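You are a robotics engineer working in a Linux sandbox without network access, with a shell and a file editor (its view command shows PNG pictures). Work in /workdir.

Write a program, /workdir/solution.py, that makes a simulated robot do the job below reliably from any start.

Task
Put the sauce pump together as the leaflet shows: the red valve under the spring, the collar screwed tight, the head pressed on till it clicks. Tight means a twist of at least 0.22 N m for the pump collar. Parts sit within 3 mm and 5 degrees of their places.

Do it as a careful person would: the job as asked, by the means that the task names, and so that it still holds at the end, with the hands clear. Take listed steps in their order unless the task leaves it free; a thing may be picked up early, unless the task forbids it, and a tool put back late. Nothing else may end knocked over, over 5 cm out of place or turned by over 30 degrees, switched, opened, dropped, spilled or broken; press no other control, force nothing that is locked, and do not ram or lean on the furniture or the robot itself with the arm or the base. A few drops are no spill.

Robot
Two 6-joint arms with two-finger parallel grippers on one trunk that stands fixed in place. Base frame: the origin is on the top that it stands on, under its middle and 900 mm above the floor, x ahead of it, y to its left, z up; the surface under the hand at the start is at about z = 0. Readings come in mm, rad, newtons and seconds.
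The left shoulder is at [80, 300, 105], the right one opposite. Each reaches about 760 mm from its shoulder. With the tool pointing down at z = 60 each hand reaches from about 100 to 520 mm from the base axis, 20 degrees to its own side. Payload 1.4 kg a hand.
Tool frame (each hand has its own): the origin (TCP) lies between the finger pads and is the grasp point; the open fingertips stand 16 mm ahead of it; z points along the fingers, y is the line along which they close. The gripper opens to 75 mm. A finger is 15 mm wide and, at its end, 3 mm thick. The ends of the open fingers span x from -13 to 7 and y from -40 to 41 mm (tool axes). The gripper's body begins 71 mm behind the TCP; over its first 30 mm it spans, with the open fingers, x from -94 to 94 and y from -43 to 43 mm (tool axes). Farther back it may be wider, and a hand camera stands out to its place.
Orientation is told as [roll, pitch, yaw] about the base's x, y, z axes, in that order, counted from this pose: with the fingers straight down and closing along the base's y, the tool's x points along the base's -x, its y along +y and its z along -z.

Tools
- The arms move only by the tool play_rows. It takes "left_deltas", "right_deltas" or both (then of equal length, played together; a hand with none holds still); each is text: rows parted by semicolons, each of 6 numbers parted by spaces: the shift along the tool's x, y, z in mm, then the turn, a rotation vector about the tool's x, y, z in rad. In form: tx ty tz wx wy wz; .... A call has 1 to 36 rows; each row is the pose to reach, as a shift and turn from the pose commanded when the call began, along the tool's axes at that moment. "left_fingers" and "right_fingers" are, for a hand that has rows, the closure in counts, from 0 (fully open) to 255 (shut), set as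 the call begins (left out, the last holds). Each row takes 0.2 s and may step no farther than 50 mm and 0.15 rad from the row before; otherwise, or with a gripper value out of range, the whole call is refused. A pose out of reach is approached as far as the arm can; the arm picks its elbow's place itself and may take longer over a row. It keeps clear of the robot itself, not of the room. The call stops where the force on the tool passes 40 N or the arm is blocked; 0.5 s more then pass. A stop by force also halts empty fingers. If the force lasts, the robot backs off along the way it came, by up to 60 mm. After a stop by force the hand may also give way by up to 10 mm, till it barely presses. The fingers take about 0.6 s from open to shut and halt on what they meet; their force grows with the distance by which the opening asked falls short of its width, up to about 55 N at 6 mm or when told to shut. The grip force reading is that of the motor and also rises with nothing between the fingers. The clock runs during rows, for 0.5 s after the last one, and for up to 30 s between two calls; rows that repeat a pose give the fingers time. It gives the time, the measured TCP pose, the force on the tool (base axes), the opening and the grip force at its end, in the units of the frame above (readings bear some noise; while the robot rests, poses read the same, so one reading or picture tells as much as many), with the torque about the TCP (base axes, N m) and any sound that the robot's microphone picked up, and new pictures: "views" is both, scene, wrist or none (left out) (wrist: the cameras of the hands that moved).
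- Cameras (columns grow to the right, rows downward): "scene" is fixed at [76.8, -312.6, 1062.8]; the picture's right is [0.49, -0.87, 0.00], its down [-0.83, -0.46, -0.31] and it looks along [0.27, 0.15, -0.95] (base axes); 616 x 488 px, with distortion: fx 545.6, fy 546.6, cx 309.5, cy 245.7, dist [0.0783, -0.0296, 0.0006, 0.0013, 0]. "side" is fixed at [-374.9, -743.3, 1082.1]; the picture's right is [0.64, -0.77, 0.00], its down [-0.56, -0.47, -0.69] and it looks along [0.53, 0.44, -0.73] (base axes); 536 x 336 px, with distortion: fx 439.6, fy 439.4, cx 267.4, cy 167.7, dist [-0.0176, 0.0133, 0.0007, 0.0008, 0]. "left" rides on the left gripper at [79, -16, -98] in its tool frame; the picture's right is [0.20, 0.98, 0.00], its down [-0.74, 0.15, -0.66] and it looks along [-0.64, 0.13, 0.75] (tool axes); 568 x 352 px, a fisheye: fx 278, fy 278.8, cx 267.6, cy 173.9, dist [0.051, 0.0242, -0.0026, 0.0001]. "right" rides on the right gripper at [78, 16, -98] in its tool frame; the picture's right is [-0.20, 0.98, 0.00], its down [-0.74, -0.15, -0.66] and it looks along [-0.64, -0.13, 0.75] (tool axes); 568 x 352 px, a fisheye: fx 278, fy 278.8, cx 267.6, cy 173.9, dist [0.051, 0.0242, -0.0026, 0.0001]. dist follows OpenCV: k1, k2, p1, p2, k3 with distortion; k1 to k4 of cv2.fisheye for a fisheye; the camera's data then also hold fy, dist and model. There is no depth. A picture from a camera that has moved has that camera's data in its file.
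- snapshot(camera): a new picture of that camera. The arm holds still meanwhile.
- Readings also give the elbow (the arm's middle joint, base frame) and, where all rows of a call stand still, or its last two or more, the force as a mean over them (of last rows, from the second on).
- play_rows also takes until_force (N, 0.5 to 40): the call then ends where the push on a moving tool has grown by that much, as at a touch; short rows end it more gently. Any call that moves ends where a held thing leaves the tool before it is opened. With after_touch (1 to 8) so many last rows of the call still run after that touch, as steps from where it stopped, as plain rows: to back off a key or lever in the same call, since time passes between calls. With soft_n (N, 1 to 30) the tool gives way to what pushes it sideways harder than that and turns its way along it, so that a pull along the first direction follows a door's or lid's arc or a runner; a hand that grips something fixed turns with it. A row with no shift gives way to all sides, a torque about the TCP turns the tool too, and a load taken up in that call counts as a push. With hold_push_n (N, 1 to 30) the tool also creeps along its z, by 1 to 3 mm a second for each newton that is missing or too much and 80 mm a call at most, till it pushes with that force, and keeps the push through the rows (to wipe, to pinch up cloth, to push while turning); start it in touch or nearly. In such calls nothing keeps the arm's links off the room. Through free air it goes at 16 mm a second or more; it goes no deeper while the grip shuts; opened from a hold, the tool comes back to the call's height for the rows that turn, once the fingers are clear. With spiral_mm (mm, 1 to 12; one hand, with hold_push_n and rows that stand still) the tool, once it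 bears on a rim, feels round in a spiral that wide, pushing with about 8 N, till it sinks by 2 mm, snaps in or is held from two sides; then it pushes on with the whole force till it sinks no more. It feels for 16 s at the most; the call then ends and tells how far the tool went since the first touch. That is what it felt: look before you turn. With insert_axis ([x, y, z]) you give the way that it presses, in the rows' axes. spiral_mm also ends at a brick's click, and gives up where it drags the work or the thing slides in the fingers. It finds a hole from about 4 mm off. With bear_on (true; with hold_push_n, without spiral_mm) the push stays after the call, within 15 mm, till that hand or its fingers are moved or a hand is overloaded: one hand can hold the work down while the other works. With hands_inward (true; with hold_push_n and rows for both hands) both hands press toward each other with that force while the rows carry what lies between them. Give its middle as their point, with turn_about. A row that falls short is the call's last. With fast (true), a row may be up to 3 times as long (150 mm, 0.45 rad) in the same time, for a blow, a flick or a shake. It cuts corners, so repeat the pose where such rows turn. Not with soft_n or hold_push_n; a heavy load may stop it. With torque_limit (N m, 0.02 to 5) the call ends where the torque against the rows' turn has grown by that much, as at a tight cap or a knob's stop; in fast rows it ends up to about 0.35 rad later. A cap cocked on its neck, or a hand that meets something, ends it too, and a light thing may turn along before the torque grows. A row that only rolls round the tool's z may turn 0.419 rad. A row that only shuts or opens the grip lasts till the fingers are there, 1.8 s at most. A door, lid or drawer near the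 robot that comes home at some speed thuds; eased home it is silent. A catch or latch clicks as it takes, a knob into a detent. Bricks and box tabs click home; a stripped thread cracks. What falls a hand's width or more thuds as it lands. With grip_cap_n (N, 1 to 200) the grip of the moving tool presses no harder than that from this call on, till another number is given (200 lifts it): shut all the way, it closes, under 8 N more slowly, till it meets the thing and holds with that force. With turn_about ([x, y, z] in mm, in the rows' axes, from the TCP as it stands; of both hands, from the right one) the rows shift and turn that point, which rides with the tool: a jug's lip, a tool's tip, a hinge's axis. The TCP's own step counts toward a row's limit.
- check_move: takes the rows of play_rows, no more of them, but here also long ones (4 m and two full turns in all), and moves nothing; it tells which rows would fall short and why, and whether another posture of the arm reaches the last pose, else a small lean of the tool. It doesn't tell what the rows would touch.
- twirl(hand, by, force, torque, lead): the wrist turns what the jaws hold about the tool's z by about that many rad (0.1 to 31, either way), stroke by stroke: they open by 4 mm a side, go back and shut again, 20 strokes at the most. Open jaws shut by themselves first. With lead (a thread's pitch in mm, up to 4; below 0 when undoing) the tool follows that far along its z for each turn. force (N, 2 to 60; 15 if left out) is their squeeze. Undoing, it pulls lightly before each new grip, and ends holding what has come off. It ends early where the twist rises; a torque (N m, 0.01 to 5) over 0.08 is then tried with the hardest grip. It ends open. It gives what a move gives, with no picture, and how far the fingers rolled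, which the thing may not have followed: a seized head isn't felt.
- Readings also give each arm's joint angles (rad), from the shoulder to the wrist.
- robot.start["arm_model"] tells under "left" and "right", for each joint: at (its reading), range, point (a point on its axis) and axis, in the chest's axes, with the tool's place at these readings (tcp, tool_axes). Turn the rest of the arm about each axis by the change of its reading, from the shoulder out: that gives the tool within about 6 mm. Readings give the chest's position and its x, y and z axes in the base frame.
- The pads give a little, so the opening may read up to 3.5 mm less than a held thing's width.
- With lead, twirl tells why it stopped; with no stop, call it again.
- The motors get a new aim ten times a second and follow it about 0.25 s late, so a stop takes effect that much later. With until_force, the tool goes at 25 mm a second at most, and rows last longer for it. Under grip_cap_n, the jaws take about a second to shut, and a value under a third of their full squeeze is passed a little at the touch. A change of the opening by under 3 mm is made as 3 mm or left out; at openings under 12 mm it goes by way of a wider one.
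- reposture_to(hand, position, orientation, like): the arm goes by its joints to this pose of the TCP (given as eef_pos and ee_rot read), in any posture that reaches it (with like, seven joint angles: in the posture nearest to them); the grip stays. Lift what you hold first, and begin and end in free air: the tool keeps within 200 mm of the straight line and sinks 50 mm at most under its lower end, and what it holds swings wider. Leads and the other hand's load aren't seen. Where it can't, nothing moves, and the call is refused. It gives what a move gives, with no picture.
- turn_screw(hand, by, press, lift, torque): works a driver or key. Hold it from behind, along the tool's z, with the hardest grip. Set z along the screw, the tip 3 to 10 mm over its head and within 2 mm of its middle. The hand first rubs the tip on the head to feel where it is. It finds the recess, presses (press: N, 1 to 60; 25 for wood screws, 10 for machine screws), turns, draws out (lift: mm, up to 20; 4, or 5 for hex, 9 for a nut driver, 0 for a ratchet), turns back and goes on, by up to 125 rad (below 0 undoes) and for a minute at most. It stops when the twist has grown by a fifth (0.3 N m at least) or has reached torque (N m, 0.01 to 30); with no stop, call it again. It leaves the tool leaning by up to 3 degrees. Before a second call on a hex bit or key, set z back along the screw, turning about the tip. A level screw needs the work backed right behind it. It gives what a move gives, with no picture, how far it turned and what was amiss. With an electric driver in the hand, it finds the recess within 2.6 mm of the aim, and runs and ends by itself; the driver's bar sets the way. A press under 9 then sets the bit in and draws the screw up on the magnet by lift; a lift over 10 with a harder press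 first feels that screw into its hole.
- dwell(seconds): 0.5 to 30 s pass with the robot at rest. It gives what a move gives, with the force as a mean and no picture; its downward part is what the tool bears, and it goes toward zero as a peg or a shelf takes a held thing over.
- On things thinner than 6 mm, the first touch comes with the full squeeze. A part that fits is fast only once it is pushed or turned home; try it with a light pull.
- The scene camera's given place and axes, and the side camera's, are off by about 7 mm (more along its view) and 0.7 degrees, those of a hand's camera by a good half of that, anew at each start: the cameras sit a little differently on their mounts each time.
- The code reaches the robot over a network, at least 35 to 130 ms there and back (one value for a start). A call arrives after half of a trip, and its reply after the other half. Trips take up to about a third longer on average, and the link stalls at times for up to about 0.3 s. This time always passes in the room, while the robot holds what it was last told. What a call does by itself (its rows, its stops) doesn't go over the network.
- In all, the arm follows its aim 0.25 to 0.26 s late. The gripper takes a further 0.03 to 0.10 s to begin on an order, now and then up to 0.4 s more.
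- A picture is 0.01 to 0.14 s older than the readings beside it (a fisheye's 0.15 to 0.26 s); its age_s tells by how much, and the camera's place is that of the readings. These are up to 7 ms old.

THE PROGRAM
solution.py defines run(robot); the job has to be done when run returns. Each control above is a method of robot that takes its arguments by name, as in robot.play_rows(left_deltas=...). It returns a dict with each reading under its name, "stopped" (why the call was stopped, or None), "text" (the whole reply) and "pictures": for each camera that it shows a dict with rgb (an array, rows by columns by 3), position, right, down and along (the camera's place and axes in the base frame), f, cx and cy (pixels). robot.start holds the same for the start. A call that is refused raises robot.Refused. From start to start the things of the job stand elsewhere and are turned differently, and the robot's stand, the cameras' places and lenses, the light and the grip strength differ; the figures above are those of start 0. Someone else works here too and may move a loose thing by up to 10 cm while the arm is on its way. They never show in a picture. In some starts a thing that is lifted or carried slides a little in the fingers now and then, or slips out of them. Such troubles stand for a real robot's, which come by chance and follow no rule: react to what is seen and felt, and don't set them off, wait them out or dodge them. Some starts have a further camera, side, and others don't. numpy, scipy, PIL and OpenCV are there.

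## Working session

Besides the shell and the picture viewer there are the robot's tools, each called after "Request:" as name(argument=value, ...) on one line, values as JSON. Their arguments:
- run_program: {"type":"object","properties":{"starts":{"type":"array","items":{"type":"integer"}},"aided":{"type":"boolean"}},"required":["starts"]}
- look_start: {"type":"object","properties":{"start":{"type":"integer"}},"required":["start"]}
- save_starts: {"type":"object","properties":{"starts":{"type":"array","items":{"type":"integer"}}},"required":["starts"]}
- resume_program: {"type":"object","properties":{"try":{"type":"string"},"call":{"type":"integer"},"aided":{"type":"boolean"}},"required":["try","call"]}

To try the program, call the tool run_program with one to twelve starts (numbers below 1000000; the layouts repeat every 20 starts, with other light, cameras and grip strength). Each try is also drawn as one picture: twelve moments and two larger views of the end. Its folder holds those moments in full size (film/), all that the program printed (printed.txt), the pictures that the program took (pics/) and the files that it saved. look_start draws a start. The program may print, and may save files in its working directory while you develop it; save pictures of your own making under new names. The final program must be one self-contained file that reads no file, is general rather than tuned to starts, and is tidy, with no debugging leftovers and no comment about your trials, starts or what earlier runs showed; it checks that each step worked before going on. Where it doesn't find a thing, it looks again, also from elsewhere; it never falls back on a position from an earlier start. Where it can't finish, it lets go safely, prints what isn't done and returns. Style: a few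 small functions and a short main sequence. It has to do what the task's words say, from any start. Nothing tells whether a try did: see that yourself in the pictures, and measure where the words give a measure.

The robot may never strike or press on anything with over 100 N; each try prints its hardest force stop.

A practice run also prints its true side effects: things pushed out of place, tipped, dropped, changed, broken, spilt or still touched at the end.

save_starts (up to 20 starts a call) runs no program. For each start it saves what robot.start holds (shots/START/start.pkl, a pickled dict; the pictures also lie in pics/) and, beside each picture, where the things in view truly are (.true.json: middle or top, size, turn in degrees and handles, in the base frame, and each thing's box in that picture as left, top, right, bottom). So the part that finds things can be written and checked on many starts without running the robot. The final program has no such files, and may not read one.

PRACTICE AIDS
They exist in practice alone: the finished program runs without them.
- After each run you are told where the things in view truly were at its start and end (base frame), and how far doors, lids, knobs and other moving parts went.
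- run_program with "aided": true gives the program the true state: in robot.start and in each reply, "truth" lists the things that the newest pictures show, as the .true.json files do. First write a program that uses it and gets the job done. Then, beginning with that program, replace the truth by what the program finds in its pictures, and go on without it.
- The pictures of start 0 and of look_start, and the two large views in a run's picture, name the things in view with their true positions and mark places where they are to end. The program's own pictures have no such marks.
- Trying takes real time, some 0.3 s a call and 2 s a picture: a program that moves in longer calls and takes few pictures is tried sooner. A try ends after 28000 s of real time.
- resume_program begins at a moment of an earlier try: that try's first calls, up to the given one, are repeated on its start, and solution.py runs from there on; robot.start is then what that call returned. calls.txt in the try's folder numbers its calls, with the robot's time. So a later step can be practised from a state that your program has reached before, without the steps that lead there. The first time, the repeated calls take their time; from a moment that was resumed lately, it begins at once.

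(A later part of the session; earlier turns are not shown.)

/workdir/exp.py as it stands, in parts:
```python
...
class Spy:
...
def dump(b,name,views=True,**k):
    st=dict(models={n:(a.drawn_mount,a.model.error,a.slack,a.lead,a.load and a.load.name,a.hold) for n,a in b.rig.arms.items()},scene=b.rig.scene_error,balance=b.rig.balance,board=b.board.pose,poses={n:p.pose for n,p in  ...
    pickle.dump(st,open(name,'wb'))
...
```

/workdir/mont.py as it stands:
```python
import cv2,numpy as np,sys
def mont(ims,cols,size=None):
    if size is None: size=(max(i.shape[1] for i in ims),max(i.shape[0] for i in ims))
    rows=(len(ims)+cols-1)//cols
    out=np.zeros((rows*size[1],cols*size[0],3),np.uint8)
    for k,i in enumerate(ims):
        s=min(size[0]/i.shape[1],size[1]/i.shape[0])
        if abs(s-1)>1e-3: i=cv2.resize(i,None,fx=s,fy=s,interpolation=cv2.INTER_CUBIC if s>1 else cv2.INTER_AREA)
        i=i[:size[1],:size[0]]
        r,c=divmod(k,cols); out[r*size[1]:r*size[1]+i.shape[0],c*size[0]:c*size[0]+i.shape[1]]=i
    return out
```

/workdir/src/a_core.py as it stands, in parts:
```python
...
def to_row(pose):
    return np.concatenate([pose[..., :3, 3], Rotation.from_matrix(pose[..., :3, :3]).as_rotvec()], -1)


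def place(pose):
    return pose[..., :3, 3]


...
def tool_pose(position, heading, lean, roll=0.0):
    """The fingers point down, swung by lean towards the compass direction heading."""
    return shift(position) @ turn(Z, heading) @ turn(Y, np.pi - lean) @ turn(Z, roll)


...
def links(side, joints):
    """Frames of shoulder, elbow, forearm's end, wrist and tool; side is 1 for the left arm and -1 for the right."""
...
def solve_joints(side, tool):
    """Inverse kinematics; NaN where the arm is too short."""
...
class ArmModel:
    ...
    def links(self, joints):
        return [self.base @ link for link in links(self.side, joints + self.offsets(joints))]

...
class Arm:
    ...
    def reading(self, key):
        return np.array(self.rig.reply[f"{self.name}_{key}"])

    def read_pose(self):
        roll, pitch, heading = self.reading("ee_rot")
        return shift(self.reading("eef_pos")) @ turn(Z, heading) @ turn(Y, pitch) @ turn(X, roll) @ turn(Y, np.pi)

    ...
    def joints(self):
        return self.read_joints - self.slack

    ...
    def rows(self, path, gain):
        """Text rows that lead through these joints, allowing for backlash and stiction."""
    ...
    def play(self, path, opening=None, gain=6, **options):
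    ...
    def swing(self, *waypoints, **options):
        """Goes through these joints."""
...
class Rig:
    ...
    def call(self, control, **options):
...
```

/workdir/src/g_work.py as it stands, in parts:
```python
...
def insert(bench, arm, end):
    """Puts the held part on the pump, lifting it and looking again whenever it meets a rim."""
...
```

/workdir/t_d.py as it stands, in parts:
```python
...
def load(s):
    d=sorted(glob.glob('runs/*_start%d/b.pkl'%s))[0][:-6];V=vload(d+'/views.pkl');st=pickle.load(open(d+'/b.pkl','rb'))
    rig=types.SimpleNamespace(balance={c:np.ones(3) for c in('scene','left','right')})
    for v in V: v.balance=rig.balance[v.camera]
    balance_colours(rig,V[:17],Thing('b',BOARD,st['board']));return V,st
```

```bash
cd /workdir && cat runs/031_start59/log.txt | cut -c1-220 | sed -n 14,200p
```

```text
  57  find second ring [([449.0, 122.0], 0.58)]
  57 located second ring [449. 122.  18.] t0 y90 err [0.5 0.2 0.4] T t0 y-78
  57  find valve [([345.0, 414.0], 0.62)]
  57 located valve [345. 414.  22.] t0 y89 err [-1.2  1.1  2.3] T t0 y134
  57  find spring [([472.0, -137.0], 0.55)]
  57 located spring [ 472. -137.   35.] t0 y90 err [-0.3  0.5 -0.3] T t0 y82
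  57  shares [ 2. nan  0.  0.]
  57 label [262.  34.  64.] t0 y-111 err [ 1.2 -0.2  2.1] T t0 y159
  57 MOUNT lid cpu 68
  57  plan lid True left score 15.02 lean 25 h 23 [226. 350.  27.] t0 y97 err [-1.   0.2  1.8] T t0 y97
  60  approach left lid 0.49 [ 0.4 -1.  -1.4]
  67  closed 34.90 36.00
  75   sight crock 0.40 0.46 0.40 at [  1.6   0.3 106.3] t1.7 d [ 1.  -0.3  0.6] own [-0.3 -1.   0.6] oth [ 0.1 -0.1  2. ] ang95 TRUE [  1.   0. 108.] t1 dy0
  84   sight crock 0.36 0.46 0.40 at [ -0.4   0.5 105.3] t0.1 d [ 0.3 -0.6 -0.6] own [-0.8 -1.2  0.8] oth [-0.3 -0.2  2.6] ang95 TRUE [ -2.   1. 107.] t1 dy0
  92   lower f7 left 0.0 maxF 3 [ 0.8 -1.  -0.8] off [ 1.3 -0.2]
  96   lower f8 left 2.6 maxF 9 [ 1.6 -0.1  3.5] off [ 0.9 -0.8]
 100  sight crock 0.35 0.41 0.32 at [-0.6 -0.5 93. ] t1.2 d [-0.7  1.5 -0.4] own [ 1.1 -0.   1. ] oth [ 1.  -0.   6.1] ang94 TRUE [ 0.  0. 94.] t0 dy0
 100 MOUNT barrel cpu 71
 100  plan barrel True left score 15.50 lean 35 h 95 [409. -53.  61.] t0 y90 err [ 0.9 -0.2  1.1] T t0 y53
 103  approach left barrel 0.54 [-0.5 -0.6  0.5]
 106  closed 33.80 35.00
 118   sight lid 0.50 0.53 0.38 at [ -1.1   1.  126.4] t1.5 d [-2.3  0.3  0.6] own [-0.4  0.5  0.6] oth [-0.7  1.5 -1.2] ang118 TRUE [ -1.   1. 124.] t1 dy-112
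 127   sight lid 0.50 0.54 0.38 at [  1.7   0.5 125.8] t0.9 d [ 0.4 -0.4 -0.5] own [-1.9 -0.6  0.3] oth [-0.4  1.4 -1.5] ang116 TRUE [  0.   0. 124.] t1 dy-111
 132   sight lid 0.46 0.58 0.39 at [ -1.8  -2.2 125.8] t0.5 d [ 0.1 -1.  -0.4] own [-0.5  0.1 -0.1] oth [-0.2  1.7 -1.6] ang116 TRUE [ -4.  -1. 124.] t1 dy-112
 136   sight lid 0.51 0.59 0.37 at [  1.5   2.  125.6] t0.3 d [-0.2  0.7  0.1] own [-1.8 -1.3  0.7] oth [-0.1  1.8 -1.7] ang117 TRUE [  0.   2. 124.] t1 dy-111
 144   lower f10 left 5.9 maxF 5 [-0.3  0.7 -1.1] off [ 2.5 -3.8]
 151   sight lid 0.46 0.57 0.40 at [ -0.6  10.3 127.2] t5.5 d [-2.4 10.5  1.2] own [-1.3 -0.1  0.1] oth [-0.1  1.4 -1.4] ang118 TRUE [ -3.   5. 124.] t6 dy-111
 160   sight lid 0.45 0.58 0.39 at [ -0.4   0.5 126.2] t1.1 d [ 0.  -0.  -0.2] own [0.  0.  0.2] oth [ 0.2  1.2 -1.2] ang117 TRUE [ -2.   0. 124.] t1 dy-110
 168   lower f14 left 6.4 maxF 6 [-0.4  0.1  0. ] off [-0.4 -5. ]
 177   sight lid 0.44 0.57 0.39 at [ -0.5   8.7 126.7] t4.1 d [-2.2  8.3  0.6] own [-2.  -0.6  0.1] oth [ 0.3  1.3 -1.6] ang117 TRUE [ -2.   5. 124.] t5 dy-108
 180   sight lid 0.51 0.54 0.39 at [ -2.4  -2.3 126.9] t0.4 d [ 0.6 -0.7  0. ] own [ 0.4  0.6 -0.5] oth [ 0.3  1.1 -1.6] ang116 TRUE [ -4.  -2. 124.] t1 dy-108
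 187   sight lid 0.46 0.53 0.38 at [  1.4  -0.3 124.6] t0.3 d [ 0.2 -0.2 -0.1] own [-0.6  0.2 -0.5] oth [ 0.4  1.1 -1.6] ang117 TRUE [  0.   0. 122.] t1 dy-109
 196   sight lid 0.45 0.56 0.39 at [  0.9  -0.6 124.6] t0.5 d [-0.3  0.7 -0.1] own [-0.  -0.3  0.4] oth [ 0.2  1.  -1.2] ang118 TRUE [ -1.  -1. 122.] t0 dy-109
 204   lower f18 left -1.3 maxF 4 [ 0.1 -0.1  4. ] off [-0.1 -0.9]
 243   lower f24 left 2.2 maxF 22 [ 1.1 -1.4  2.8] off [ 1.7 -2.3]
 247  sight lid 0.47 0.59 0.46 at [ 1.1 -0.6 40.7] t0.5 d [-0.7  2.3  0.7] own [ 2.  -4.  -0.6] oth [ 1.   0.8 -2. ] ang120 TRUE [ 1.  0. 38.] t1 dy-106
 247 MOUNT valve cpu 76
 247  plan valve True left score 13.36 lean 25 h 17 [345. 414.  22.] t0 y89 err [-1.2  1.1  2.3] T t0 y134
 250  approach left valve 0.57 [0.2 0.6 0. ]
 254  closed 19.10 21.00
 260   sight barrel 0.45 0.41 0.48 at [  1.3   0.6 136.6] t2.1 d [ 0.5 -0.2  0.4] own [-0.4 -0.8 -0.7] oth [ 1.   0.4 -1.7] ang88 TRUE [  1.   0. 134.] t1 dy-150
 264   sight barrel 0.46 0.38 0.47 at [ -0.7  -0.  134.6] t1.4 d [-0.4  0.5  0. ] own [-0.3 -0.8  0. ] oth [-0.8 -0.7 -0.8] ang88 TRUE [ -1.   0. 132.] t3 dy-150
 274   lower f10 left 1.5 maxF 11 [ 0.9  0.  -1.2] off [-0.7 -0.2]
 288   lower f24 left 1.2 maxF 25 [ 1.2 -0.5  2.7] off [1.2 0.8]
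 292  sight barrel 0.47 0.48 0.58 at [  1.1  -0.9 126.2] t1.3 d [ 0.2 -0.9  0.6] own [-0.4 -1.1 -0.6] oth [ 0.1  1.1 -1.3] ang90 TRUE [  0.   0. 124.] t5 dy-150
 295  approach left barrel 0.51 [ 0.4 -1.4 -1.2]
 325  lower f24 left 5.8 maxF 25 [-2.7  0.6  0. ] off [ 4.6 -2.7]
 327 MOUNT spring cpu 78
 327  plan spring True left score 11.55 lean 45 h 36 [ 472. -137.   35.] t0 y90 err [-0.3  0.5 -0.3] T t0 y82
 329  approach left spring 0.46 [-0.3  0.   1.6]
 337  closed 18.90 20.00
 343   sight barrel 0.41 0.52 0.46 at [  1.9   0.2 137.1] t0.2 d [ 1.3 -0.9  0.3] own [-0.6 -1.5 -0. ] oth [-0.1 -0.1 -1.7] ang89 TRUE [  0.   0. 134.] t0 dy-113
 347   sight barrel 0.39 0.49 0.40 at [  0.7   1.5 133.2] t0.4 d [ 0.1  0.5 -1.9] own [-1.7 -2.6  0.2] oth [-0.  -0.5 -1.5] ang87 TRUE [ -1.   1. 132.] t0 dy-112
 356   sight barrel 0.41 0.47 0.48 at [ -1.2   0.  138.8] t0.5 d [ 0.4 -0.7  1.6] own [-0.1 -2.5  0.6] oth [-0.2 -0.5 -1.4] ang88 TRUE [ -3.   0. 136.] t0 dy-113
 363   sight barrel 0.39 0.53 0.42 at [  0.6   0.4 132.6] t0.7 d [ 0.6 -0.1 -3.2] own [-0.5 -3.   0.6] oth [-0.2 -0.5 -1.5] ang86 TRUE [ -2.   0. 133.] t0 dy-111
 371   lower f10 left 3.8 maxF 10 [ 1.5 -1.   1.3] off [ 0.4 -1.6]
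 377   sight barrel 0.43 0.50 0.51 at [ -0.5   2.6 138.9] t1.7 d [-0.4  0.1  3. ] own [ 0.3 -2.4  0.8] oth [-0.1 -0.6 -1.5] ang89 TRUE [ -2.   2. 136.] t1 dy-113
 380   sight barrel 0.39 0.48 0.45 at [  1.5  -0.2 137.4] t2.3 d [ 0.4 -0.1  0.7] own [-1.  -2.4  0.1] oth [ 0.  -0.6 -1.8] ang86 TRUE [ -1.   0. 134.] t1 dy-112
 386   sight barrel 0.41 0.53 0.41 at [ -0.2  -0.6 132.8] t0.3 d [-0.3 -0.1 -2.2] own [-1.3 -2.1 -0.1] oth [ 0.1 -0.3 -1.6] ang88 TRUE [ -3.  -1. 132.] t1 dy-113
 397   lower f14 left 8.2 maxF 15 [-0.6  0.8 -0.9] off [-0.1 -4.7]
 403   sight barrel 0.39 0.45 0.45 at [  0.7   3.2 133.9] t1.5 d [-1.1  0.8 -1.2] own [-1.6 -3.   0.6] oth [-0.2 -0.5 -1.9] ang89 TRUE [ -1.   2. 134.] t1 dy-113
 412   sight barrel 0.40 0.46 0.48 at [ -0.8  -1.5 140.3] t0.8 d [0.4 0.1 3.3] own [ 0.3 -2.2  0.8] oth [ 0.3 -0.5 -2.1] ang86 TRUE [ -3.  -2. 137.] t1 dy-112
 416   sight barrel 0.40 0.47 0.45 at [  0.6  -1.2 138.1] t0.6 d [ 0.2 -0.4  0.1] own [-0.  -1.9 -0.2] oth [-0.1 -0.6 -1.2] ang87 TRUE [ -2.  -2. 135.] t1 dy-112
 426   lower f18 left 0.1 maxF 4 [-1.8  1.8  2. ] off [1.5 0.2]
 439   lower f26 left 1.9 maxF 15 [-1.4  3.2  2.9] off [ 0.8 -2.2]
 443  sight barrel 0.35 0.55 0.44 at [ -0.4  -3.3 105.6] t1.5 d [-1.2  1.3 -1.7] own [ 1.1 -1.5  2.5] oth [ 0.6 -0.8 -0.8] ang86 TRUE [  0.  -2. 105.] t1 dy-111
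 446  approach left barrel 0.45 [-0.9 -1.   0.9]
 471  lower f26 left -1.6 maxF 18 [ 1.  -0.6  2.6] off [ 2.2 -4.8]
 473 MOUNT plunger cpu 82
 473  plan plunger True left score 15.71 lean 25 h 58 [425.   2.  59.] t0 y89 err [-1.7  1.8 -0.5] T t0 y-91
 475  approach left plunger 0.22 [ 0.8 -2.   1.9]
 479  closed 10.90 12.00
 488   sight barrel 0.50 0.51 0.29 at [ -0.2   2.7 138.6] t1.0 d [0.2 0.3 2.1] own [ 0.3 -1.8 -0.2] oth [-0.2 -0.5 -1.4] ang98 TRUE [ -2.   2. 134.] t1 dy119
 494   sight barrel 0.50 0.56 0.29 at [  1.1  -0.5 132. ] t1.0 d [ 0.2 -1.  -4.4] own [-0.9 -2.9 -0.6] oth [-0.   0.2 -1.4] ang97 TRUE [ -2.   1. 132.] t1 dy121
 503   sight barrel 0.52 0.54 0.28 at [ -0.   -0.1 141. ] t1.0 d [0.1 0.8 4.1] own [-0.7 -2.3 -0.6] oth [ 0.3 -0.2 -1.1] ang96 TRUE [ -3.   0. 136.] t1 dy120
 519   lower f10 left 1.0 maxF 12 [-1.6  1.1  0.8] off [ 0.7 -0.9]
 538   lower f33 left 7.2 maxF 34 [-1.   0.5  2.6] off [ 2.3 -1.2]
 542  sight barrel 0.50 0.55 0.25 at [  0.8  -1.3 104.6] t0.3 d [-0.9  2.3 -0.1] own [-0.5 -3.1 -0.3] oth [ 0.8 -1.  -1.4] ang98 TRUE [ -1.  -1. 102.] t1 dy121
 542 MOUNT collar cpu 85
 542  plan collar True left score 15.50 lean 35 h 17 [328. 236.  26.] t0 y90 err [-1.2  0.5  0.9] T t0 y94
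 545  approach left collar 0.32 [1.3 0.6 1.6]
 550  closed 45.10 46.00
 557   sight stem 0.25 0.23 0.35 at [  1.3   0.9 202.2] t1.1 d [ 1.1 -1.   0.3] own [-0.7 -1.8  1.2] oth [ 2.6 -2.2  0.8] ang109 TRUE [ -2.   3. 202.] t2 dy-176
 562   sight stem 0.24 0.23 0.33 at [ -1.2  -1.1 203.3] t0.6 d [ 0.2 -0.6 -0.3] own [ 0.6 -1.5  1.3] oth [ 2.5 -1.8  1.7] ang107 TRUE [ -5.   2. 203.] t1 dy-175
 566   sight stem 0.24 0.23 0.37 at [  0.7  -0.  202.2] t1.1 d [ 0.  -0.   0.3] own [ 0.3 -1.9  1.9] oth [ 2.3 -2.   1.5] ang108 TRUE [ -2.   2. 203.] t2 dy-176
 587   lower f7 left 6.5 maxF 11 [-0.6  1.  -1.4] off [ 2.8 -2.1]
 594   sight stem 0.23 0.22 0.36 at [  0.8   0.4 202.4] t0.7 d [ 0.2 -0.6 -0.4] own [-0.5 -1.2  0.5] oth [ 2.5 -2.5  1.2] ang107 TRUE [ -3.   4. 202.] t2 dy-175
 600   sight stem 0.22 0.22 0.34 at [ -0.4   0.4 202.8] t0.4 d [0.  0.2 0.3] own [ 0.2 -1.3  1.2] oth [ 2.6 -2.8 -0.3] ang108 TRUE [ -4.   4. 202.] t1 dy-176
 614   lower f7 left 18.2 maxF 4 [ 0.8  0.2 -1.6] off [ 1.1 -3.7]
 622   sight stem 0.22 0.24 0.35 at [  0.7   3.  201.2] t1.2 d [-0.   1.4 -0.3] own [-1.1 -2.   1.5] oth [ 3.  -4.7 -1.2] ang107 TRUE [ -3.   8. 201.] t2 dy-171
 626   sight stem 0.20 0.24 0.36 at [ -1.   -1.1 203. ] t0.3 d [-0.1  0.  -0. ] own [-0.3 -1.6  1.5] oth [ 3.6 -4.3  0.7] ang106 TRUE [ -4.   4. 203.] t1 dy-171
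 629   sight stem 0.22 0.23 0.34 at [ -1.   -1.4 204.2] t0.2 d [ 0.  -0.2  0.1] own [ 0.5 -1.2  0.8] oth [ 2.6 -4.5 -1.1] ang107 TRUE [ -4.   3. 204.] t1 dy-171
 633   sight stem 0.21 0.23 0.36 at [ -0.1  -1.1 202.7] t0.4 d [ 0.1 -0.2 -0.2] own [ 0.8 -1.1  0.9] oth [ 2.6 -4.5 -1.3] ang107 TRUE [ -3.   4. 203.] t0 dy-171
 648   lower f7 left 17.1 maxF 7 [1.1 0.2 0.2] off [ 3.1 -0.3]
 658   sight stem 0.19 0.24 0.36 at [ -1.2   3.4 202.6] t0.5 d [-0.3  1.5 -0.1] own [ 1.4 -1.2  1.3] oth [ 3.  -5.2 -1.8] ang107 TRUE [ -4.   8. 203.] t1 dy-167
 665   sight stem 0.16 0.25 0.38 at [  1.7   0.8 203.3] t1.1 d [-0.1  0.6  0.3] own [-0.1 -1.1  1.2] oth [ 3.7 -5.3 -0.9] ang108 TRUE [ -1.   6. 203.] t1 dy-167
 669   sight stem 0.19 0.24 0.36 at [ -0.4   0.8 202.6] t0.8 d [ 0.4 -0.7 -0.2] own [ 1.3 -1.5  1.4] oth [ 3.6 -5.4 -1.2] ang106 TRUE [ -3.   5. 203.] t2 dy-167
 682   lower f7 left 15.0 maxF 6 [-0.2  0.1  3. ] off [ 1.6 -2.3]
 687   sight stem 0.20 0.25 0.38 at [ -1.3   2.7 201.3] t0.8 d [-0.3  0.6  0.2] own [ 0.7 -2.1  2.3] oth [ 4.9 -5.   1.5] ang106 TRUE [ -4.   7. 202.] t1 dy-167
 693   sight stem 0.20 0.25 0.34 at [ -1.4  -0.3 201.9] t1.2 d [ 0.1 -0.3 -0. ] own [ 1.4 -2.4  3.3] oth [ 3.4 -5.7 -1.8] ang107 TRUE [ -4.   4. 204.] t1 dy-168
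 709   lower f7 left 15.1 maxF 6 [-1.2  1.  -2. ] off [-0.1 -3. ]
 716   sight stem 0.23 0.16 0.37 at [ -0.6   1.7 200.1] t0.4 d [-0.1  0.  -0.2] own [ 1.7 -2.1  2.7] oth [-2.6  3.4 -0.5] ang110 TRUE [ -2.   6. 202.] t1 dy-168
 724   sight stem 0.18 0.16 0.37 at [  2.3  -2.  203.4] t0.4 d [ 0.7 -1.4 -0.4] own [ 0.7 -1.4  2.3] oth [-2.7  3.  -0.6] ang110 TRUE [ -1.   5. 205.] t0 dy-167
 732   sight stem 0.20 0.15 0.36 at [ -0.6   1.4 204.6] t0.6 d [-0.7  1.5  0.5] own [ 1.  -1.6  0.5] oth [-2.7  3.3 -1. ] ang109 TRUE [ -2.   6. 204.] t1 dy-167
 737   sight stem 0.19 0.16 0.36 at [ -0.   -0.3 203.8] t0.4 d [-0.3  0.7  0.2] own [ 1.  -0.8  0.2] oth [-2.   3.1  0.7] ang109 TRUE [ -2.   5. 203.] t1 dy-167
 751   lower f7 left 16.4 maxF 6 [1.2 1.  3.3] off [ 2.6 -4.5]
 761   sight stem 0.16 0.11 0.39 at [ -1.3   0.5 199.5] t0.5 d [ 0.3 -1.  -0.3] own [ 0.9 -1.1  1.6] oth [-1.5  1.7 -0.6] ang108 TRUE [ -3.   6. 200.] t1 dy-167
 764   sight stem 0.18 0.10 0.38 at [ -2.    2.6 203.7] t0.6 d [-0.8  1.6  0.5] own [ 1.8 -0.7  2. ] oth [ 0.4 -0.3 -0.2] ang107 TRUE [ -3.   7. 204.] t1 dy-167
 770   sight stem 0.18 0.11 0.35 at [ -0.9   1.  202.3] t0.9 d [ 0.4 -0.9 -0.2] own [ 3.2 -1.1  2.3] oth [-1.6  2.1  0.3] ang109 TRUE [ -2.   5. 203.] t1 dy-168
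 784   lower f7 left 14.8 maxF 4 [ 1.9 -0.6  2.5] off [-1.4 -1. ]
 789   sight stem 0.16 0.14 0.35 at [ -1.1  -0.1 202.5] t0.0 d [ 0.2 -0.1 -0.1] own [ 0.4 -1.3  1.1] oth [ 1.6 -3.2 -1.3] ang107 TRUE [ -3.   5. 203.] t1 dy-167
 794   sight stem 0.19 0.12 0.35 at [ -0.7  -1.5 201.6] t0.6 d [ 0.5 -1.4 -0.5] own [ 1.1 -1.6  2.2] oth [-1.4  2.   0.4] ang108 TRUE [ -2.   4. 203.] t1 dy-166
 804   lower f7 left 25.6 maxF 5 [-0.6  1.8  2.3] off [ 1.4 -3.3]
 811   sight stem 0.17 0.12 0.39 at [ -1.3   1.1 202.9] t0.4 d [-0.3  1.   0.4] own [2.2 0.2 0.7] oth [-1.4  1.4 -0.5] ang108 TRUE [ -3.   7. 203.] t1 dy-168
 814   sight stem 0.18 0.13 0.35 at [ -1.    3.3 200.3] t0.1 d [-0.2  0.7  0.2] own [ 4.  -1.7  3.6] oth [-1.2  1.6 -0.2] ang109 TRUE [ -1.   6. 203.] t1 dy-168
 818   sight stem 0.17 0.12 0.46 at [  1.2  -0.4 205.8] t0.1 d [-0.1  0.3  0.2] own [ 3.5 -0.2  1.2] oth [0.5 0.4 2.5] ang109 TRUE [  1.   4. 205.] t1 dy-168
 834   lower f7 left 16.2 maxF 5 [-0.8  0.9  4.8] off [ 2.1 -3.7]
 839   sight stem 0.16 0.11 0.40 at [ -1.9  -0.5 201.5] t0.3 d [ 0.3 -1.4 -0.7] own [ 1.4 -0.2  1. ] oth [-1.5  1.9 -0.3] ang107 TRUE [ -3.   6. 202.] t1 dy-166
 843   sight stem 0.18 0.11 0.39 at [ -3.5   2.5 202.9] t1.0 d [-0.8  1.6  0.7] own [ 3.4 -0.2  1.5] oth [ 0.5 -0.5  0.9] ang107 TRUE [ -3.   7. 203.] t1 dy-167
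 850   sight stem 0.16 0.11 0.41 at [  0.7  -0.8 204. ] t1.0 d [ 0.4 -1.1 -0.3] own [ 1.6  0.3 -0.1] oth [-1.2  1.7  0.1] ang109 TRUE [  0.   6. 203.] t1 dy-167
 853   sight stem 0.17 0.11 0.40 at [ -1.7   1.5 202. ] t0.7 d [ 0.4 -0.3 -0.2] own [ 2.3 -1.1  1.6] oth [-0.9  1.6  0.1] ang108 TRUE [ -3.   7. 203.] t1 dy-167
 859   lower f7 left 35.6 maxF 8 [-0.8  0.4  3.2] off [ 2.8 -1.9]
 867    TROUBLE the stem is not where it was
 867 OOPS ['g_work 220 mount', 'g_work 139 insert', 'g_work 115 line_up', 'g_work 103 sight_load', 'g_work 90 sight'] dev.Trouble: the stem is not where it was
 870 END lid [ 0.  0. 94.] t0 dy0; barrel [-1.  2. 35.] t4 dy-106; valve [-2.  3. 41.] t4 dy-151; spring [-1.  1. 57.] t4 dy-113; plunger [  3.  -5. 102.] t9 dy119; collar [ -2.   5. 201.] t1 dy-167; first ring [200.  19
```

```bash
cd /workdir && cat t_j.py t_k.py t_l.py | cut -c1-240; grep -n "def feel" -A32 old/exp1.py | cut -c1-220; ls runs | tr '\n' ' '; cat runs/031_start59/calls.txt | sed -n '1,3p;130,133p;$p' | cut -c1-200
```

```text
from dev import *
from scipy.optimize import minimize
L=pickle.load(open('runs/008_start18/log.pkl','rb'))
rig=Rig(Fake(L[0]));a=rig.arms['right']
Q=[];C=[];T=[]
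for r in L[1:]:
    if r.get('tag') in('ramp','rand'):
        rig.reply=r;Q.append(solve_joints(-1,a.read_pose()));C.append(solve_joints(-1,r['C']));T.append(np.array(r['right_joint angles'])[[0,1,3,4,5,6]])
Q=np.array(Q);C=np.array(C);T=np.array(T)
print('joint reading vs solved',np.degrees((T-Q).mean(0)),np.degrees((T-Q).std(0)))
dq=np.degrees(np.diff(Q,axis=0));dc=np.degrees(np.diff(C,axis=0));ok=abs(dc).max(1)<8
def res(d,gain,rho=0):
    lead=np.zeros(6);out=[]
    for q,c in zip(dq,dc):
        pred=lead+c-np.clip(lead+c,-d,d);out.append(q-pred)
        lead=np.clip(lead+c-q+gain*q,-d,d)
    return np.array(out)[ok]
print('none',res(np.zeros(6),0).std(0))
for gain in(0,.5,1,2,4):
    ds=np.arange(0,.9,.025);S=np.array([res(np.full(6,d),gain).std(0) for d in ds]);print(gain,'d',ds[S.argmin(0)],'sd',S.min(0))
d=ds[S.argmin(0)];R=res(d,4)
for nm,R in(('none',res(0*d,0)),('comp',res(d,1))):
    P=place(links(-1,Q[1:][ok]+np.radians(R))[-1])-place(links(-1,Q[1:][ok])[-1]);print(nm,P.std(0),'ramp',P[:26].std(0))
print(np.corrcoef(R.T));print('lag1',[np.corrcoef(R[1:,k],R[:-1,k])[0,1].round(2) for k in range(6)])
from exp import *
def jac(side,q):
    T=links(side,q)[-1];D=links(side,q+1e-5*np.eye(6))[-1]
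    return np.c_[(place(D)-place(T))/1000,Rotation.from_matrix(D[:,:3,:3]@T[:3,:3].T).as_rotvec()].T/1e-5
A=[];B=[];C=[]
for s in(39,59):
    L,err,mount=pickle.load(open('runs/027_start%d/L.pkl'%s,'rb'));M=ArmModel(-1,mount,err)
    for rec in L:
        v0=None;print()
        for r in rec:
            tau=jac(-1,r['q']).T@np.r_[r['F'],r['T']];qc=solve_joints(-1,r['cmd']);d=(r['q']-qc)/DEG
            if r is rec[0]: t0,d0=tau,d
            A.append((s,*(tau-t0),*(d-d0)))
            if r['view']:
                v=View(**r['view']);g=cv2.cvtColor(v.picture['rgb'],cv2.COLOR_RGB2GRAY)
                if v0 is None:
                    v0,g0,r0=v,g,r;p0=cv2.goodFeaturesToTrack(g,600,.003,6,mask=cv2.erode((g>90).astype(np.uint8),np.ones((15,15))))[:,0]
                    ry=v.rays(p0)@v.pose[:3,:3].T;P=place(v.pose)+ry*(-place(v.pose)[2]/ry[:,2:]);k=(ry[:,2]<0)&(P[:,1]<-190)&(P[:,1]>-325)&(P[:,0]<540);p0,P=p0[k],P[k]
                else:
                    p1,ok,_=cv2.calcOpticalFlowPyrLK(g0,g,p0,None,winSize=(15,15));x=np.zeros(6);S=np.array([5,5,5,.05,.05,.05])
                    for _ in range(4): x=robust_step(lambda x:(v.project(P,v.pose@from_row(x*S))-p1).ravel()*2,x)
                    T=v.pose@from_row(x*S)@inv(M.mount);dq=(M.solve(T)-r['j'])/DEG;tip=shift([5.94,0,14.53])
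                    print(len(P),'F',r['F'],'tau',tau-t0,'true-read tip',place(T@tip)-place(r['pose']@tip),'rot',to_row(T@inv(r['pose']))[3:]/DEG,'dq',dq);C.append((s,*(tau-t0),*dq))
A=np.array(A);C=np.array(C)
for s in(39,59):
    a=A[A[:,0]==s];c=C[C[:,0]==s]
    print(s,'deg/Nm',(a[:,1:7]*a[:,7:]).sum(0)/(a[:,1:7]**2).sum(0),'rms tau',np.sqrt((a[:,1:7]**2).mean(0)),'flex',(c[:,1:7]*c[:,7:]).sum(0)/(c[:,1:7]**2).sum(0))
import pickle,numpy as np,sys
np.set_printoptions(precision=1,suppress=True,linewidth=170)
for f in sys.argv[1:]:
    f,_,r=f.partition(':');L=pickle.load(open('runs/'+f,'rb'));print(f);print(eval('L[%s]'%(r or ':')))
87:def feel(arm,tip,hole,inside,press=1.6,side=4.0,pitch=.9,wide=3.2,log=None):
88-    at=lambda:place(arm.pose()@shift(tip))
89-    wound=np.zeros(3);k=0;low=at()[2];GAIN[0]=0
90-    try:
91-      for n in range(90):
92-        a=np.sqrt(4*np.pi*k*.8/pitch);r=a*pitch/2/np.pi
93-        if r>wide: return False,n
94-        aim=hole+r*np.array([np.cos(a),np.sin(a)])
95-        want=np.r_[shorten(aim-at()[:2]+wound[:2],side),-press]
96-        wound=wound+arm.nudge(want-wound)
97-        if log is not None: log.append((k,*at(),*wound,*arm.reading('ft_force')))
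98-        if at()[2]<inside: return True,n
99-        if at()[2]>low-.5: k+=1
100-        elif k==0: wound[:2]*=.5
101-        low=min(low,at()[2])
102-      return False,n
103-    finally: GAIN[0]=6
104-def sink(arm,tip,low,step=8,lag=3.5,log=None):
105-    at=lambda:place(arm.pose()@shift(tip));xy=at()[:2];wound=0;GAIN[0]=0
106-    for n in range(40):
107-        if at()[2]<low+.7 or wound<-lag: break
108-        wound+=arm.nudge(np.r_[.5*shorten(xy-at()[:2],1.5),max(low-at()[2],-step,-lag-1-wound)])[2]
109-        if log is not None: log.append((-1,*at(),0,0,wound,*arm.reading('ft_force')))
110-    GAIN[0]=6;return at()[2],wound
111-def tt(b,n):
112-    t=b.rig.robot.truth[NAMES.get(n,'portion ring')];return '%s %s y%.0f t%.0f %s'%(n,np.array(t['centre']),t['yaw'],t['tilt'],np.array(t['foot_top_z']))
113-BASE={'lid':'crock','barrel':'lid','valve':'barrel','spring':'barrel','plunger':'barrel','collar':'plunger','first ring':'plunger','second ring':'plunger','head':'plunger'}
114-def bring(b,n):
115-    spy=b.rig.robot;part=b.parts[n];c,grip=take(b,part);arm=c.arm
116-    at=lambda z:c.end@shift(z*Z)@inv(grip)
117-    b.travel(arm,arm.model.solve(at(max(part.mouth,197*(n=='collar' or 'ring' in n.split()))+14)),part)
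118-    o=watch(b,arm,part,place(c.end@shift(part.mouth*Z)));hover(arm,at(max(part.mouth,197*(n=='collar' or 'ring' in n.split()))+8),place(grip),1.5)
119-    part.pose=arm.pose()@grip;look(b,arm.name,part,'above');look(b,o.name,part,'above')
002_start7 003_start7 004_start12 004_start2 005_start1 005_start3 005_start9 006_start16 006_start19 006_start2 006_start9 007_start18 008_start18 009_start18 009_start6 010_start6 011_start6 012_start6 013_start6 014_start6 015_start19 015_start6 016_start19 016_start6 017_start19 018_start19 019_start19 020_start19 021_start19 022_start19 023_start19 024_start19 025_start20 025_start21 025_start22 025_start23 025_start24 025_start25 025_start26 025_start27 025_start28 025_start29 026_start30 026_start31 026_start32 026_start33 026_start34 026_start35 026_start36 026_start37 026_start38 026_start39 027_start39 027_start59 028_start19 029_start19 030_start40 030_start41 030_start42 030_start43 030_start44 030_start45 030_start46 030_start47 030_start48 030_start49 031_start46 031_start58 031_start59 1 5.4 s play_rows
2 10.6 s play_rows
3 10.7 s snapshot
130 296.0 s play_rows
131 296.1 s snapshot
132 296.3 s snapshot
133 297.8 s play_rows
870 1176.4 s snapshot
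```

```bash
cd /workdir && cat > solution.py <<'E'
import sys;sys.path.insert(0,'/workdir')
from exp import *
def run(robot):
    rig=Rig(Spy(robot));a=rig.arms['left'];R=np.random.default_rng(1);L=[]
    def go(tag,path,**k):
        q0=a.joints();a.play(q0+np.array(path),gain=0,**k);L.append((tag,np.array(path)[-1],a.read_joints.copy(),a.reading('joint angles'),a.reading('ft_force'),a.reading('torque')))
    a.swing(solve_joints(1,tool_pose([330,200,230],-30*DEG,25*DEG)))
    for pose in ([300,60,215],-45*DEG,25*DEG),:
        a.swing(solve_joints(1,tool_pose(*pose)))
        for i in range(10): go('still',np.zeros((3,6)))
        for i in range(4): go('still12',np.zeros((12,6)))
        for j in range(6):
            st=(.06,.08,.08,.25,.25,.25)[j]*DEG*np.eye(6)[j]
            for s in [1]*8+[-1]*10: go('ramp%d'%j,[s*st]*3)
        for i in range(40): go('big',[np.r_[R.normal(size=3)*.25*DEG,0,0,0]]*4)
        for i in range(30):
            d=R.normal(size=6)*np.array([.2,.2,.2,.3,.3,.3])*DEG
            go('dither',[d+(-1)**k*STICTION*2.2*(1-k/12) for k in range(12)]+[d]*3)
    pickle.dump(L,open('L.pkl','wb'))
E
```

```text
(no output)
```

Request:
run_program(starts=[59], aided=true)

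```text
start 59: the program ran to its end; ended at 329 s after 194 calls; force stops 0; side effects: none; picture: runs/032_start59/film.png
truly, at the start (base frame, mm): sauce crock middle [261.0, 34.0, 62.0], turned 159.0 degrees; crock lid middle [227.0, 350.0, 25.0], turned 97.0 degrees; pump barrel middle [408.0, -53.0, 60.0], turned 53.0 degrees; foot valve middle [346.0, 413.0, 20.0], turned 134.0 degrees; return spring middle [472.0, -138.0, 35.0], turned 82.0 degrees; pump plunger middle [426.0, 1.0, 60.0], turned -91.0 degrees; portion ring middle [449.0, 122.0, 18.0], turned -78.0 degrees; portion ring middle [461.0, 50.0, 18.0], turned 28.0 degrees; pump collar middle [329.0, 236.0, 25.0], turned 94.0 degrees; pump head middle [287.0, -92.0, 24.0], turned 74.0 degrees; sample pouch middle [320.0, -380.0, 6.0]; pump drying board middle [353.0, 127.0, 14.0], turned -91.0 degrees; roasted bean jar middle [410.0, 500.0, 50.0], turned -90.0 degrees; sauce pump leaflet middle [637.0, 325.0, 133.0], turned -91.0 degrees; sealer jaw middle [640.0, -301.0, 160.0], turned to -24.0 degrees (shut -24.0, open 0.0); sample pouch middle [320.0, -495.0, 6.0]
truly, at the end (base frame, mm): sauce crock middle [261.0, 34.0, 62.0], turned 159.0 degrees; crock lid middle [227.0, 350.0, 25.0], turned 97.0 degrees; pump barrel middle [408.0, -53.0, 60.0], turned 53.0 degrees; foot valve middle [346.0, 413.0, 20.0], turned 134.0 degrees; return spring middle [472.0, -138.0, 35.0], turned 82.0 degrees; pump plunger middle [426.0, 1.0, 60.0], turned -91.0 degrees; portion ring middle [449.0, 122.0, 18.0], turned -78.0 degrees; portion ring middle [461.0, 50.0, 18.0], turned 28.0 degrees; pump collar middle [329.0, 236.0, 25.0], turned 94.0 degrees; pump head middle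 [287.0, -92.0, 24.0], turned 74.0 degrees; sample pouch middle [320.0, -380.0, 6.0]; sealer jaw middle [640.0, -301.0, 160.0], turned to -24.0 degrees (shut -24.0, open 0.0); sample pouch middle [320.0, -495.0, 6.0]; sealer timer dial middle [588.0, -445.0, 33.0], turned to 0.0 degrees (shut 0.0, open 100.0); pump drying board middle [353.0, 127.0, 14.0], turned -91.0 degrees; print key middle [593.0, -10.0, 79.0], slid to -0.0 (shut 0.0, open 3.0)
truly, parts that move: sealer jaw turns from -24 (shut) to 0 (open) degrees: -24 at the start, -24 to -24 on the way, -24 at the end; sealer timer dial turns from 0 (shut) to 100 (open) degrees: 0 at the start, 0 to 0 on the way, 0 at the end; print key slides from 0 (shut) to 3 (open) mm: -0 at the start, -0 to -0 on the way, -0 at the end
```

```bash
cd /workdir && cat > t_a.py <<'E'
from dev import *
L=pickle.load(open('runs/032_start59/L.pkl','rb'))
def jac(side,q):
    T=links(side,q)[-1];D=links(side,q+1e-5*np.eye(6))[-1]
    return np.c_[(place(D)-place(T))/1000,Rotation.from_matrix(D[:,:3,:3]@T[:3,:3].T).as_rotvec()].T/1e-5
tag=np.array([l[0] for l in L]);C=np.array([l[1] for l in L])/DEG;Q=np.array([l[2] for l in L])/DEG
tau=np.array([jac(1,l[2]).T@np.r_[l[4],l[5]] for l in L]);dq=np.diff(Q,axis=0,prepend=Q[:1])
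for i in range(14): print(tag[i],dq[i],tau[i],L[i][4])
for j in range(6):
    k=tag=='ramp%d'%j;print(j,'dq ',dq[k,j]);print('  tau',tau[k,j]);print('  others',abs(np.delete(dq[k],j,1)).max(0))
E
python t_a.py
```

```text
still [0. 0. 0. 0. 0. 0.] [-0.3   0.27  0.58  0.38  0.12 -0.02] [-0.3  1.5 -1.3]
still [ 0.03 -0.05  0.04 -0.05  0.07  0.03] [ 0.03  0.14  0.56  0.47 -0.03 -0.02] [-1.2  1.2 -1. ]
still [ 0.01  0.02 -0.05  0.03  0.01  0.01] [-0.1   0.44  0.6   0.28  0.09 -0.07] [-0.2  0.8 -1.6]
still [0. 0. 0. 0. 0. 0.] [ 0.19 -0.01  0.19  0.19 -0.12  0.02] [-0.9  0.2 -0.3]
still [ 0.    0.01 -0.03  0.02  0.    0.  ] [ 0.21  0.15  0.4   0.32 -0.12  0.01] [-1.1  0.3 -0.7]
still [-0.    0.04 -0.07  0.03 -0.   -0.  ] [-0.09 -0.2   0.1   0.25  0.06 -0.03] [-0.6  1.   0.2]
still [0. 0. 0. 0. 0. 0.] [-0.02  0.58  0.49  0.05 -0.    0.  ] [ 0.2 -0.1 -1.8]
still [0. 0. 0. 0. 0. 0.] [-0.07  0.25  0.49  0.32  0.04  0.01] [-0.6  0.8 -1.1]
still [-0.07 -0.02  0.02 -0.   -0.03 -0.06] [ 0.49  0.11 -0.2  -0.28 -0.28  0.05] [-0.1 -1.8  0.1]
still [ 0.   -0.01  0.03 -0.02  0.    0.  ] [ 0.12 -0.35 -0.26  0.03 -0.07  0.04] [-0.5 -0.1  1.1]
still12 [ 0.   -0.01  0.03 -0.02  0.    0.  ] [ 0.08 -0.19 -0.26 -0.1  -0.05  0.01] [ 0.1 -0.4  0.8]
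still12 [-0.01 -0.02  0.02 -0.   -0.01 -0.01] [ 0.    0.03 -0.3  -0.34 -0.03 -0.04] [ 1.  -0.8  0.3]
still12 [ 0.   -0.01  0.03 -0.02  0.    0.  ] [-0.09 -0.14 -0.24 -0.11  0.04 -0.02] [ 0.5 -0.1  0.7]
still12 [0. 0. 0. 0. 0. 0.] [-0.14  0.13 -0.03 -0.12  0.07 -0.02] [ 0.7 -0.1 -0.2]
0 dq  [-0.    0.   -0.02 -0.    0.    0.1   0.01 -0.12  0.   -0.07 -0.01  0.    0.    0.    0.06 -0.16 -0.14 -0.03]
  tau [-0.1  -0.22 -0.13  0.18 -0.08  0.05 -0.23  0.46 -0.09  0.16  0.3  -0.05 -0.13 -0.18 -0.    0.11  0.18 -0.12]
  others [0.13 0.64 0.44 0.09 0.11]
1 dq  [ 0.03  0.06  0.01  0.03 -0.01  0.49  0.12  0.02  0.03  0.09  0.02 -0.2   0.05 -0.15  0.08 -0.01 -0.12 -0.12]
  tau [-0.03  0.39  0.35 -0.2  -0.32  0.43  0.19  0.17 -0.04  0.4   0.26  0.22  0.29 -0.14  0.43  0.27  0.25 -0.03]
  others [0.31 0.3  0.2  0.09 0.1 ]
2 dq  [ 0.16  0.    0.27  0.17  0.02  0.02  0.02  0.04  0.    0.05  0.   -0.34  0.04  0.   -0.1  -0.15 -0.31  0.35]
  tau [-0.55 -0.94 -0.54 -0.24 -0.58  0.34 -0.01  0.01 -0.24 -0.3  -0.3   1.22 -0.25  0.09  0.76  0.6   0.2  -0.78]
  others [0.27 0.14 0.17 0.16 0.1 ]
3 dq  [-0.05  0.    0.17 -0.03  0.57  0.16  0.65  0.02 -0.06  0.05 -0.06  0.05 -0.31 -0.02 -0.46 -0.09 -0.29 -0.02]
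  tau [-0.25 -0.35  0.28 -0.24 -0.17 -0.32  0.65 -0.28  0.32 -0.4   0.44  0.52 -0.29  0.04 -0.36  0.68 -0.29  0.43]
  others [0.29 0.21 0.5  0.17 0.11]
4 dq  [ 0.02 -0.01  0.51  0.    0.71 -0.05  0.29 -0.01 -0.01  0.13 -0.09 -0.01 -0.14  0.   -0.27 -0.42 -0.29  0.02]
  tau [-0.   -0.16  0.05 -0.09 -0.14 -0.23  0.02 -0.08 -0.04 -0.01  0.08  0.09 -0.03 -0.06  0.26 -0.01  0.01  0.06]
  others [0.28 0.26 0.54 0.41 0.1 ]
5 dq  [ 0.05 -0.02  0.34  0.01  0.41  0.4   0.19  0.01  0.01  0.02 -0.06  0.04  0.   -0.51 -0.06 -0.44 -0.22 -0.38]
  tau [ 0.01 -0.06 -0.03 -0.03 -0.04  0.04 -0.03 -0.02 -0.04  0.04  0.03 -0.03  0.02 -0.01  0.08 -0.02 -0.01 -0.02]
  others [0.27 0.16 0.42 0.13 0.28]
```

```bash
cd /workdir && cat >> t_a.py <<'E'
print('----')
cum=np.cumsum(C,0);E=Q-Q[0]-cum
P=lambda q:place(links(1,q*DEG)[-1])
T=lambda q:links(1,q*DEG)[-1]
W=np.array([np.r_[l[4],l[5]] for l in L])
for nm in('still','ramp0','ramp1','ramp2','ramp3','ramp4','ramp5','big','dither'):
    k=np.nonzero(tag==nm)[0];k=k[k>0]
    e=np.array([np.r_[P(Q[i])-P(Q[i-1]+C[i]),to_row(T(Q[i])@inv(T(Q[i-1]+C[i])))[3:]/DEG] for i in k])
    print(nm,'joint sd',(dq-C)[k].std(0),'cart',e.std(0),'lag1',np.array([np.corrcoef(e[1:,j],e[:-1,j])[0,1] for j in range(6)]),'W sd',W[k].std(0))
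print('drift',(P(Q)-P(Q[0]+cum))[::12])
print(E[::12])
E
python t_a.py | sed -n '/----/,$p'
```

```text
----
still joint sd [0.02 0.02 0.04 0.02 0.02 0.02] cart [0.07 0.11 0.07 0.   0.02 0.01] lag1 [-0.29 -0.01  0.38  0.07  0.31  0.56] W sd [0.44 0.85 0.88 0.02 0.02 0.02]
ramp0 joint sd [0.08 0.04 0.17 0.13 0.04 0.05] cart [0.36 0.32 0.6  0.04 0.04 0.09] lag1 [ 0.26  0.07 -0.12 -0.07 -0.05 -0.01] W sd [0.87 0.74 0.94 0.02 0.02 0.02]
ramp1 joint sd [0.11 0.13 0.13 0.07 0.03 0.04] cart [0.72 0.6  0.39 0.06 0.07 0.12] lag1 [-0.16 -0.15  0.09  0.06  0.12 -0.12] W sd [0.91 1.05 1.01 0.02 0.02 0.02]
ramp2 joint sd [0.12 0.07 0.15 0.06 0.07 0.05] cart [0.66 0.41 0.57 0.1  0.08 0.1 ] lag1 [-0.12 -0.08 -0.03  0.04  0.03 -0.19] W sd [1.08 1.2  1.17 0.02 0.02 0.02]
ramp3 joint sd [0.12 0.07 0.19 0.23 0.05 0.05] cart [0.75 0.61 0.63 0.15 0.14 0.1 ] lag1 [ 0.03  0.34  0.1   0.29  0.33 -0.31] W sd [0.96 1.04 1.26 0.02 0.03 0.02]
ramp4 joint sd [0.14 0.09 0.2  0.14 0.24 0.04] cart [0.56 0.53 0.65 0.18 0.16 0.12] lag1 [ 0.17  0.1  -0.   -0.17 -0.13  0.26] W sd [0.9  1.18 0.99 0.02 0.03 0.02]
ramp5 joint sd [0.1  0.07 0.16 0.07 0.1  0.21] cart [0.29 0.49 0.48 0.11 0.1  0.23] lag1 [-0.08 -0.44 -0.07 -0.1  -0.18 -0.09] W sd [0.84 0.65 1.47 0.02 0.02 0.03]
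big joint sd [0.12 0.17 0.24 0.07 0.07 0.06] cart [0.66 0.76 0.86 0.11 0.13 0.11] lag1 [-0.22 -0.21 -0.13 -0.23 -0.08 -0.26] W sd [1.26 0.92 1.06 0.02 0.02 0.02]
dither joint sd [0.17 0.12 0.3  0.23 0.22 0.12] cart [0.81 1.05 1.42 0.28 0.28 0.15] lag1 [-0.49 -0.51 -0.63 -0.63 -0.65 -0.32] W sd [1.08 0.86 1.29 0.02 0.03 0.02]
drift [[ 0.    0.    0.  ]
 [ 0.3   0.2   0.1 ]
 [ 2.46  1.25 -2.8 ]
 [ 1.95  0.64 -0.87]
 [ 4.51 -1.41 -2.75]
 [ 4.47  0.83 -2.5 ]
 [ 6.18 -2.18 -0.51]
 [ 3.7   0.2  -0.7 ]
 [ 3.32  1.53 -2.44]
 [ 4.66  1.54 -1.9 ]
 [ 4.66  1.21 -1.19]
 [ 5.65  1.5  -2.44]
 [ 5.78  0.96 -0.62]
 [ 3.62  1.2  -2.11]
 [ 5.04  0.47 -1.75]
 [ 5.72  1.06  0.25]]
[[ 0.    0.    0.    0.    0.    0.  ]
 [-0.03 -0.03  0.03 -0.05  0.04 -0.03]
 [-0.45 -0.2   0.94 -0.91 -0.04 -0.09]
 [-0.26 -0.43  0.83 -0.97  0.08 -0.09]
 [-0.29  0.46  0.23 -0.96  0.15 -0.06]
 [-0.59  0.09  0.58 -0.97  0.06 -0.12]
 [-0.37  0.17  0.21 -1.49  0.19 -0.08]
 [-0.36  0.32 -0.13 -0.37  0.18 -0.12]
 [-0.35 -0.1   0.76 -0.86  0.45 -0.06]
 [-0.25  0.02  0.52 -0.86  0.85 -0.56]
 [-0.52  0.01  0.4  -0.85  0.44  0.34]
 [-0.54  0.22  0.42 -0.91  0.62  0.01]
 [-0.5   0.16  0.15 -0.86  0.56 -0.09]
 [-0.27 -0.2   0.86 -1.05  0.64  0.06]
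 [-0.46  0.09  0.5  -1.03  0.39 -0.01]
 [-0.58  0.03  0.17 -0.91  0.44 -0.05]]
```

```bash
cd /workdir && ls -l --time-style=full-iso runs/031_start59/pics | awk '{print $7,$9}' | sed -n '2p;$p'; ls -l --time-style=full-iso runs/031_start59/*.pkl runs/032_start59/* | awk '{print $7,$9}' | sort | sed -n '1p;40p;75,200p' | tail -12; cat > solution.py <<'E'
import sys;sys.path.insert(0,'/workdir')
from exp import *
def run(robot):
    rig=Rig(Spy(robot));a=rig.arms['left'];R=np.random.default_rng(1);L=[]
    def rec(tag,d): L.append((tag,d,a.read_pose(),a.read_joints.copy(),a.reading('ft_force'),a.reading('torque'),rig.reply['time_s'],time.time()))
    def go(tag,rows,**k):
        rig.call('play_rows',left_deltas=';'.join(' '.join('%.4f'%x for x in (*r,0,0,0)) for r in rows),**k);rec(tag,np.array(rows[-1]))
    a.swing(solve_joints(1,tool_pose([330,200,230],-30*DEG,25*DEG)))
    a.swing(solve_joints(1,tool_pose([300,60,215],-45*DEG,25*DEG)))
    z=np.zeros(3)
    for i in range(15): go('zero1',[z])
    for i in range(20): go('tiny1',[z+.01*(-1)**i])
    for i in range(20): go('tiny3',[z+.01*(-1)**i]*3)
    for i in range(15): go('tiny10',[z+.01*(-1)**i]*10)
    for i in range(10): rig.call('dwell',seconds=.5);rec('dwell',z)
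    for i in range(20):
        d=(-1)**i*np.array([6,0,0.])
        go('step1',[d]);rig.call('dwell',seconds=.5);rec('step1d',z)
    for i in range(20): go('step3',[(-1)**i*np.array([6,0,0.])]*3)
    for i in range(20): go('step3uf',[(-1)**i*np.array([6,0,0.])]*3,until_force=30)
    for i in range(20): go('step3soft',[(-1)**i*np.array([6,0,0.])]*3,soft_n=30)
    pickle.dump(L,open('L.pkl','wb'))
E
```

```text
00:00:00.000000000 000_left.json
00:00:00.000000000 923_right.png
08:57:05.494375841 runs/031_start59/s0789.pkl
08:57:14.378456015 runs/031_start59/s0794.pkl
08:58:12.030807871 runs/031_start59/s0811.pkl
08:58:16.533909022 runs/031_start59/s0814.pkl
08:58:23.247051104 runs/031_start59/s0818.pkl
08:59:26.863851796 runs/031_start59/s0839.pkl
08:59:33.705356979 runs/031_start59/s0843.pkl
08:59:47.554309525 runs/031_start59/s0850.pkl
08:59:52.435194056 runs/031_start59/s0853.pkl
10:12:54.142231185 runs/032_start59/solution.py
10:12:54.489325543 runs/032_start59/printed.txt
10:18:13.318803022 runs/032_start59/L.pkl
```

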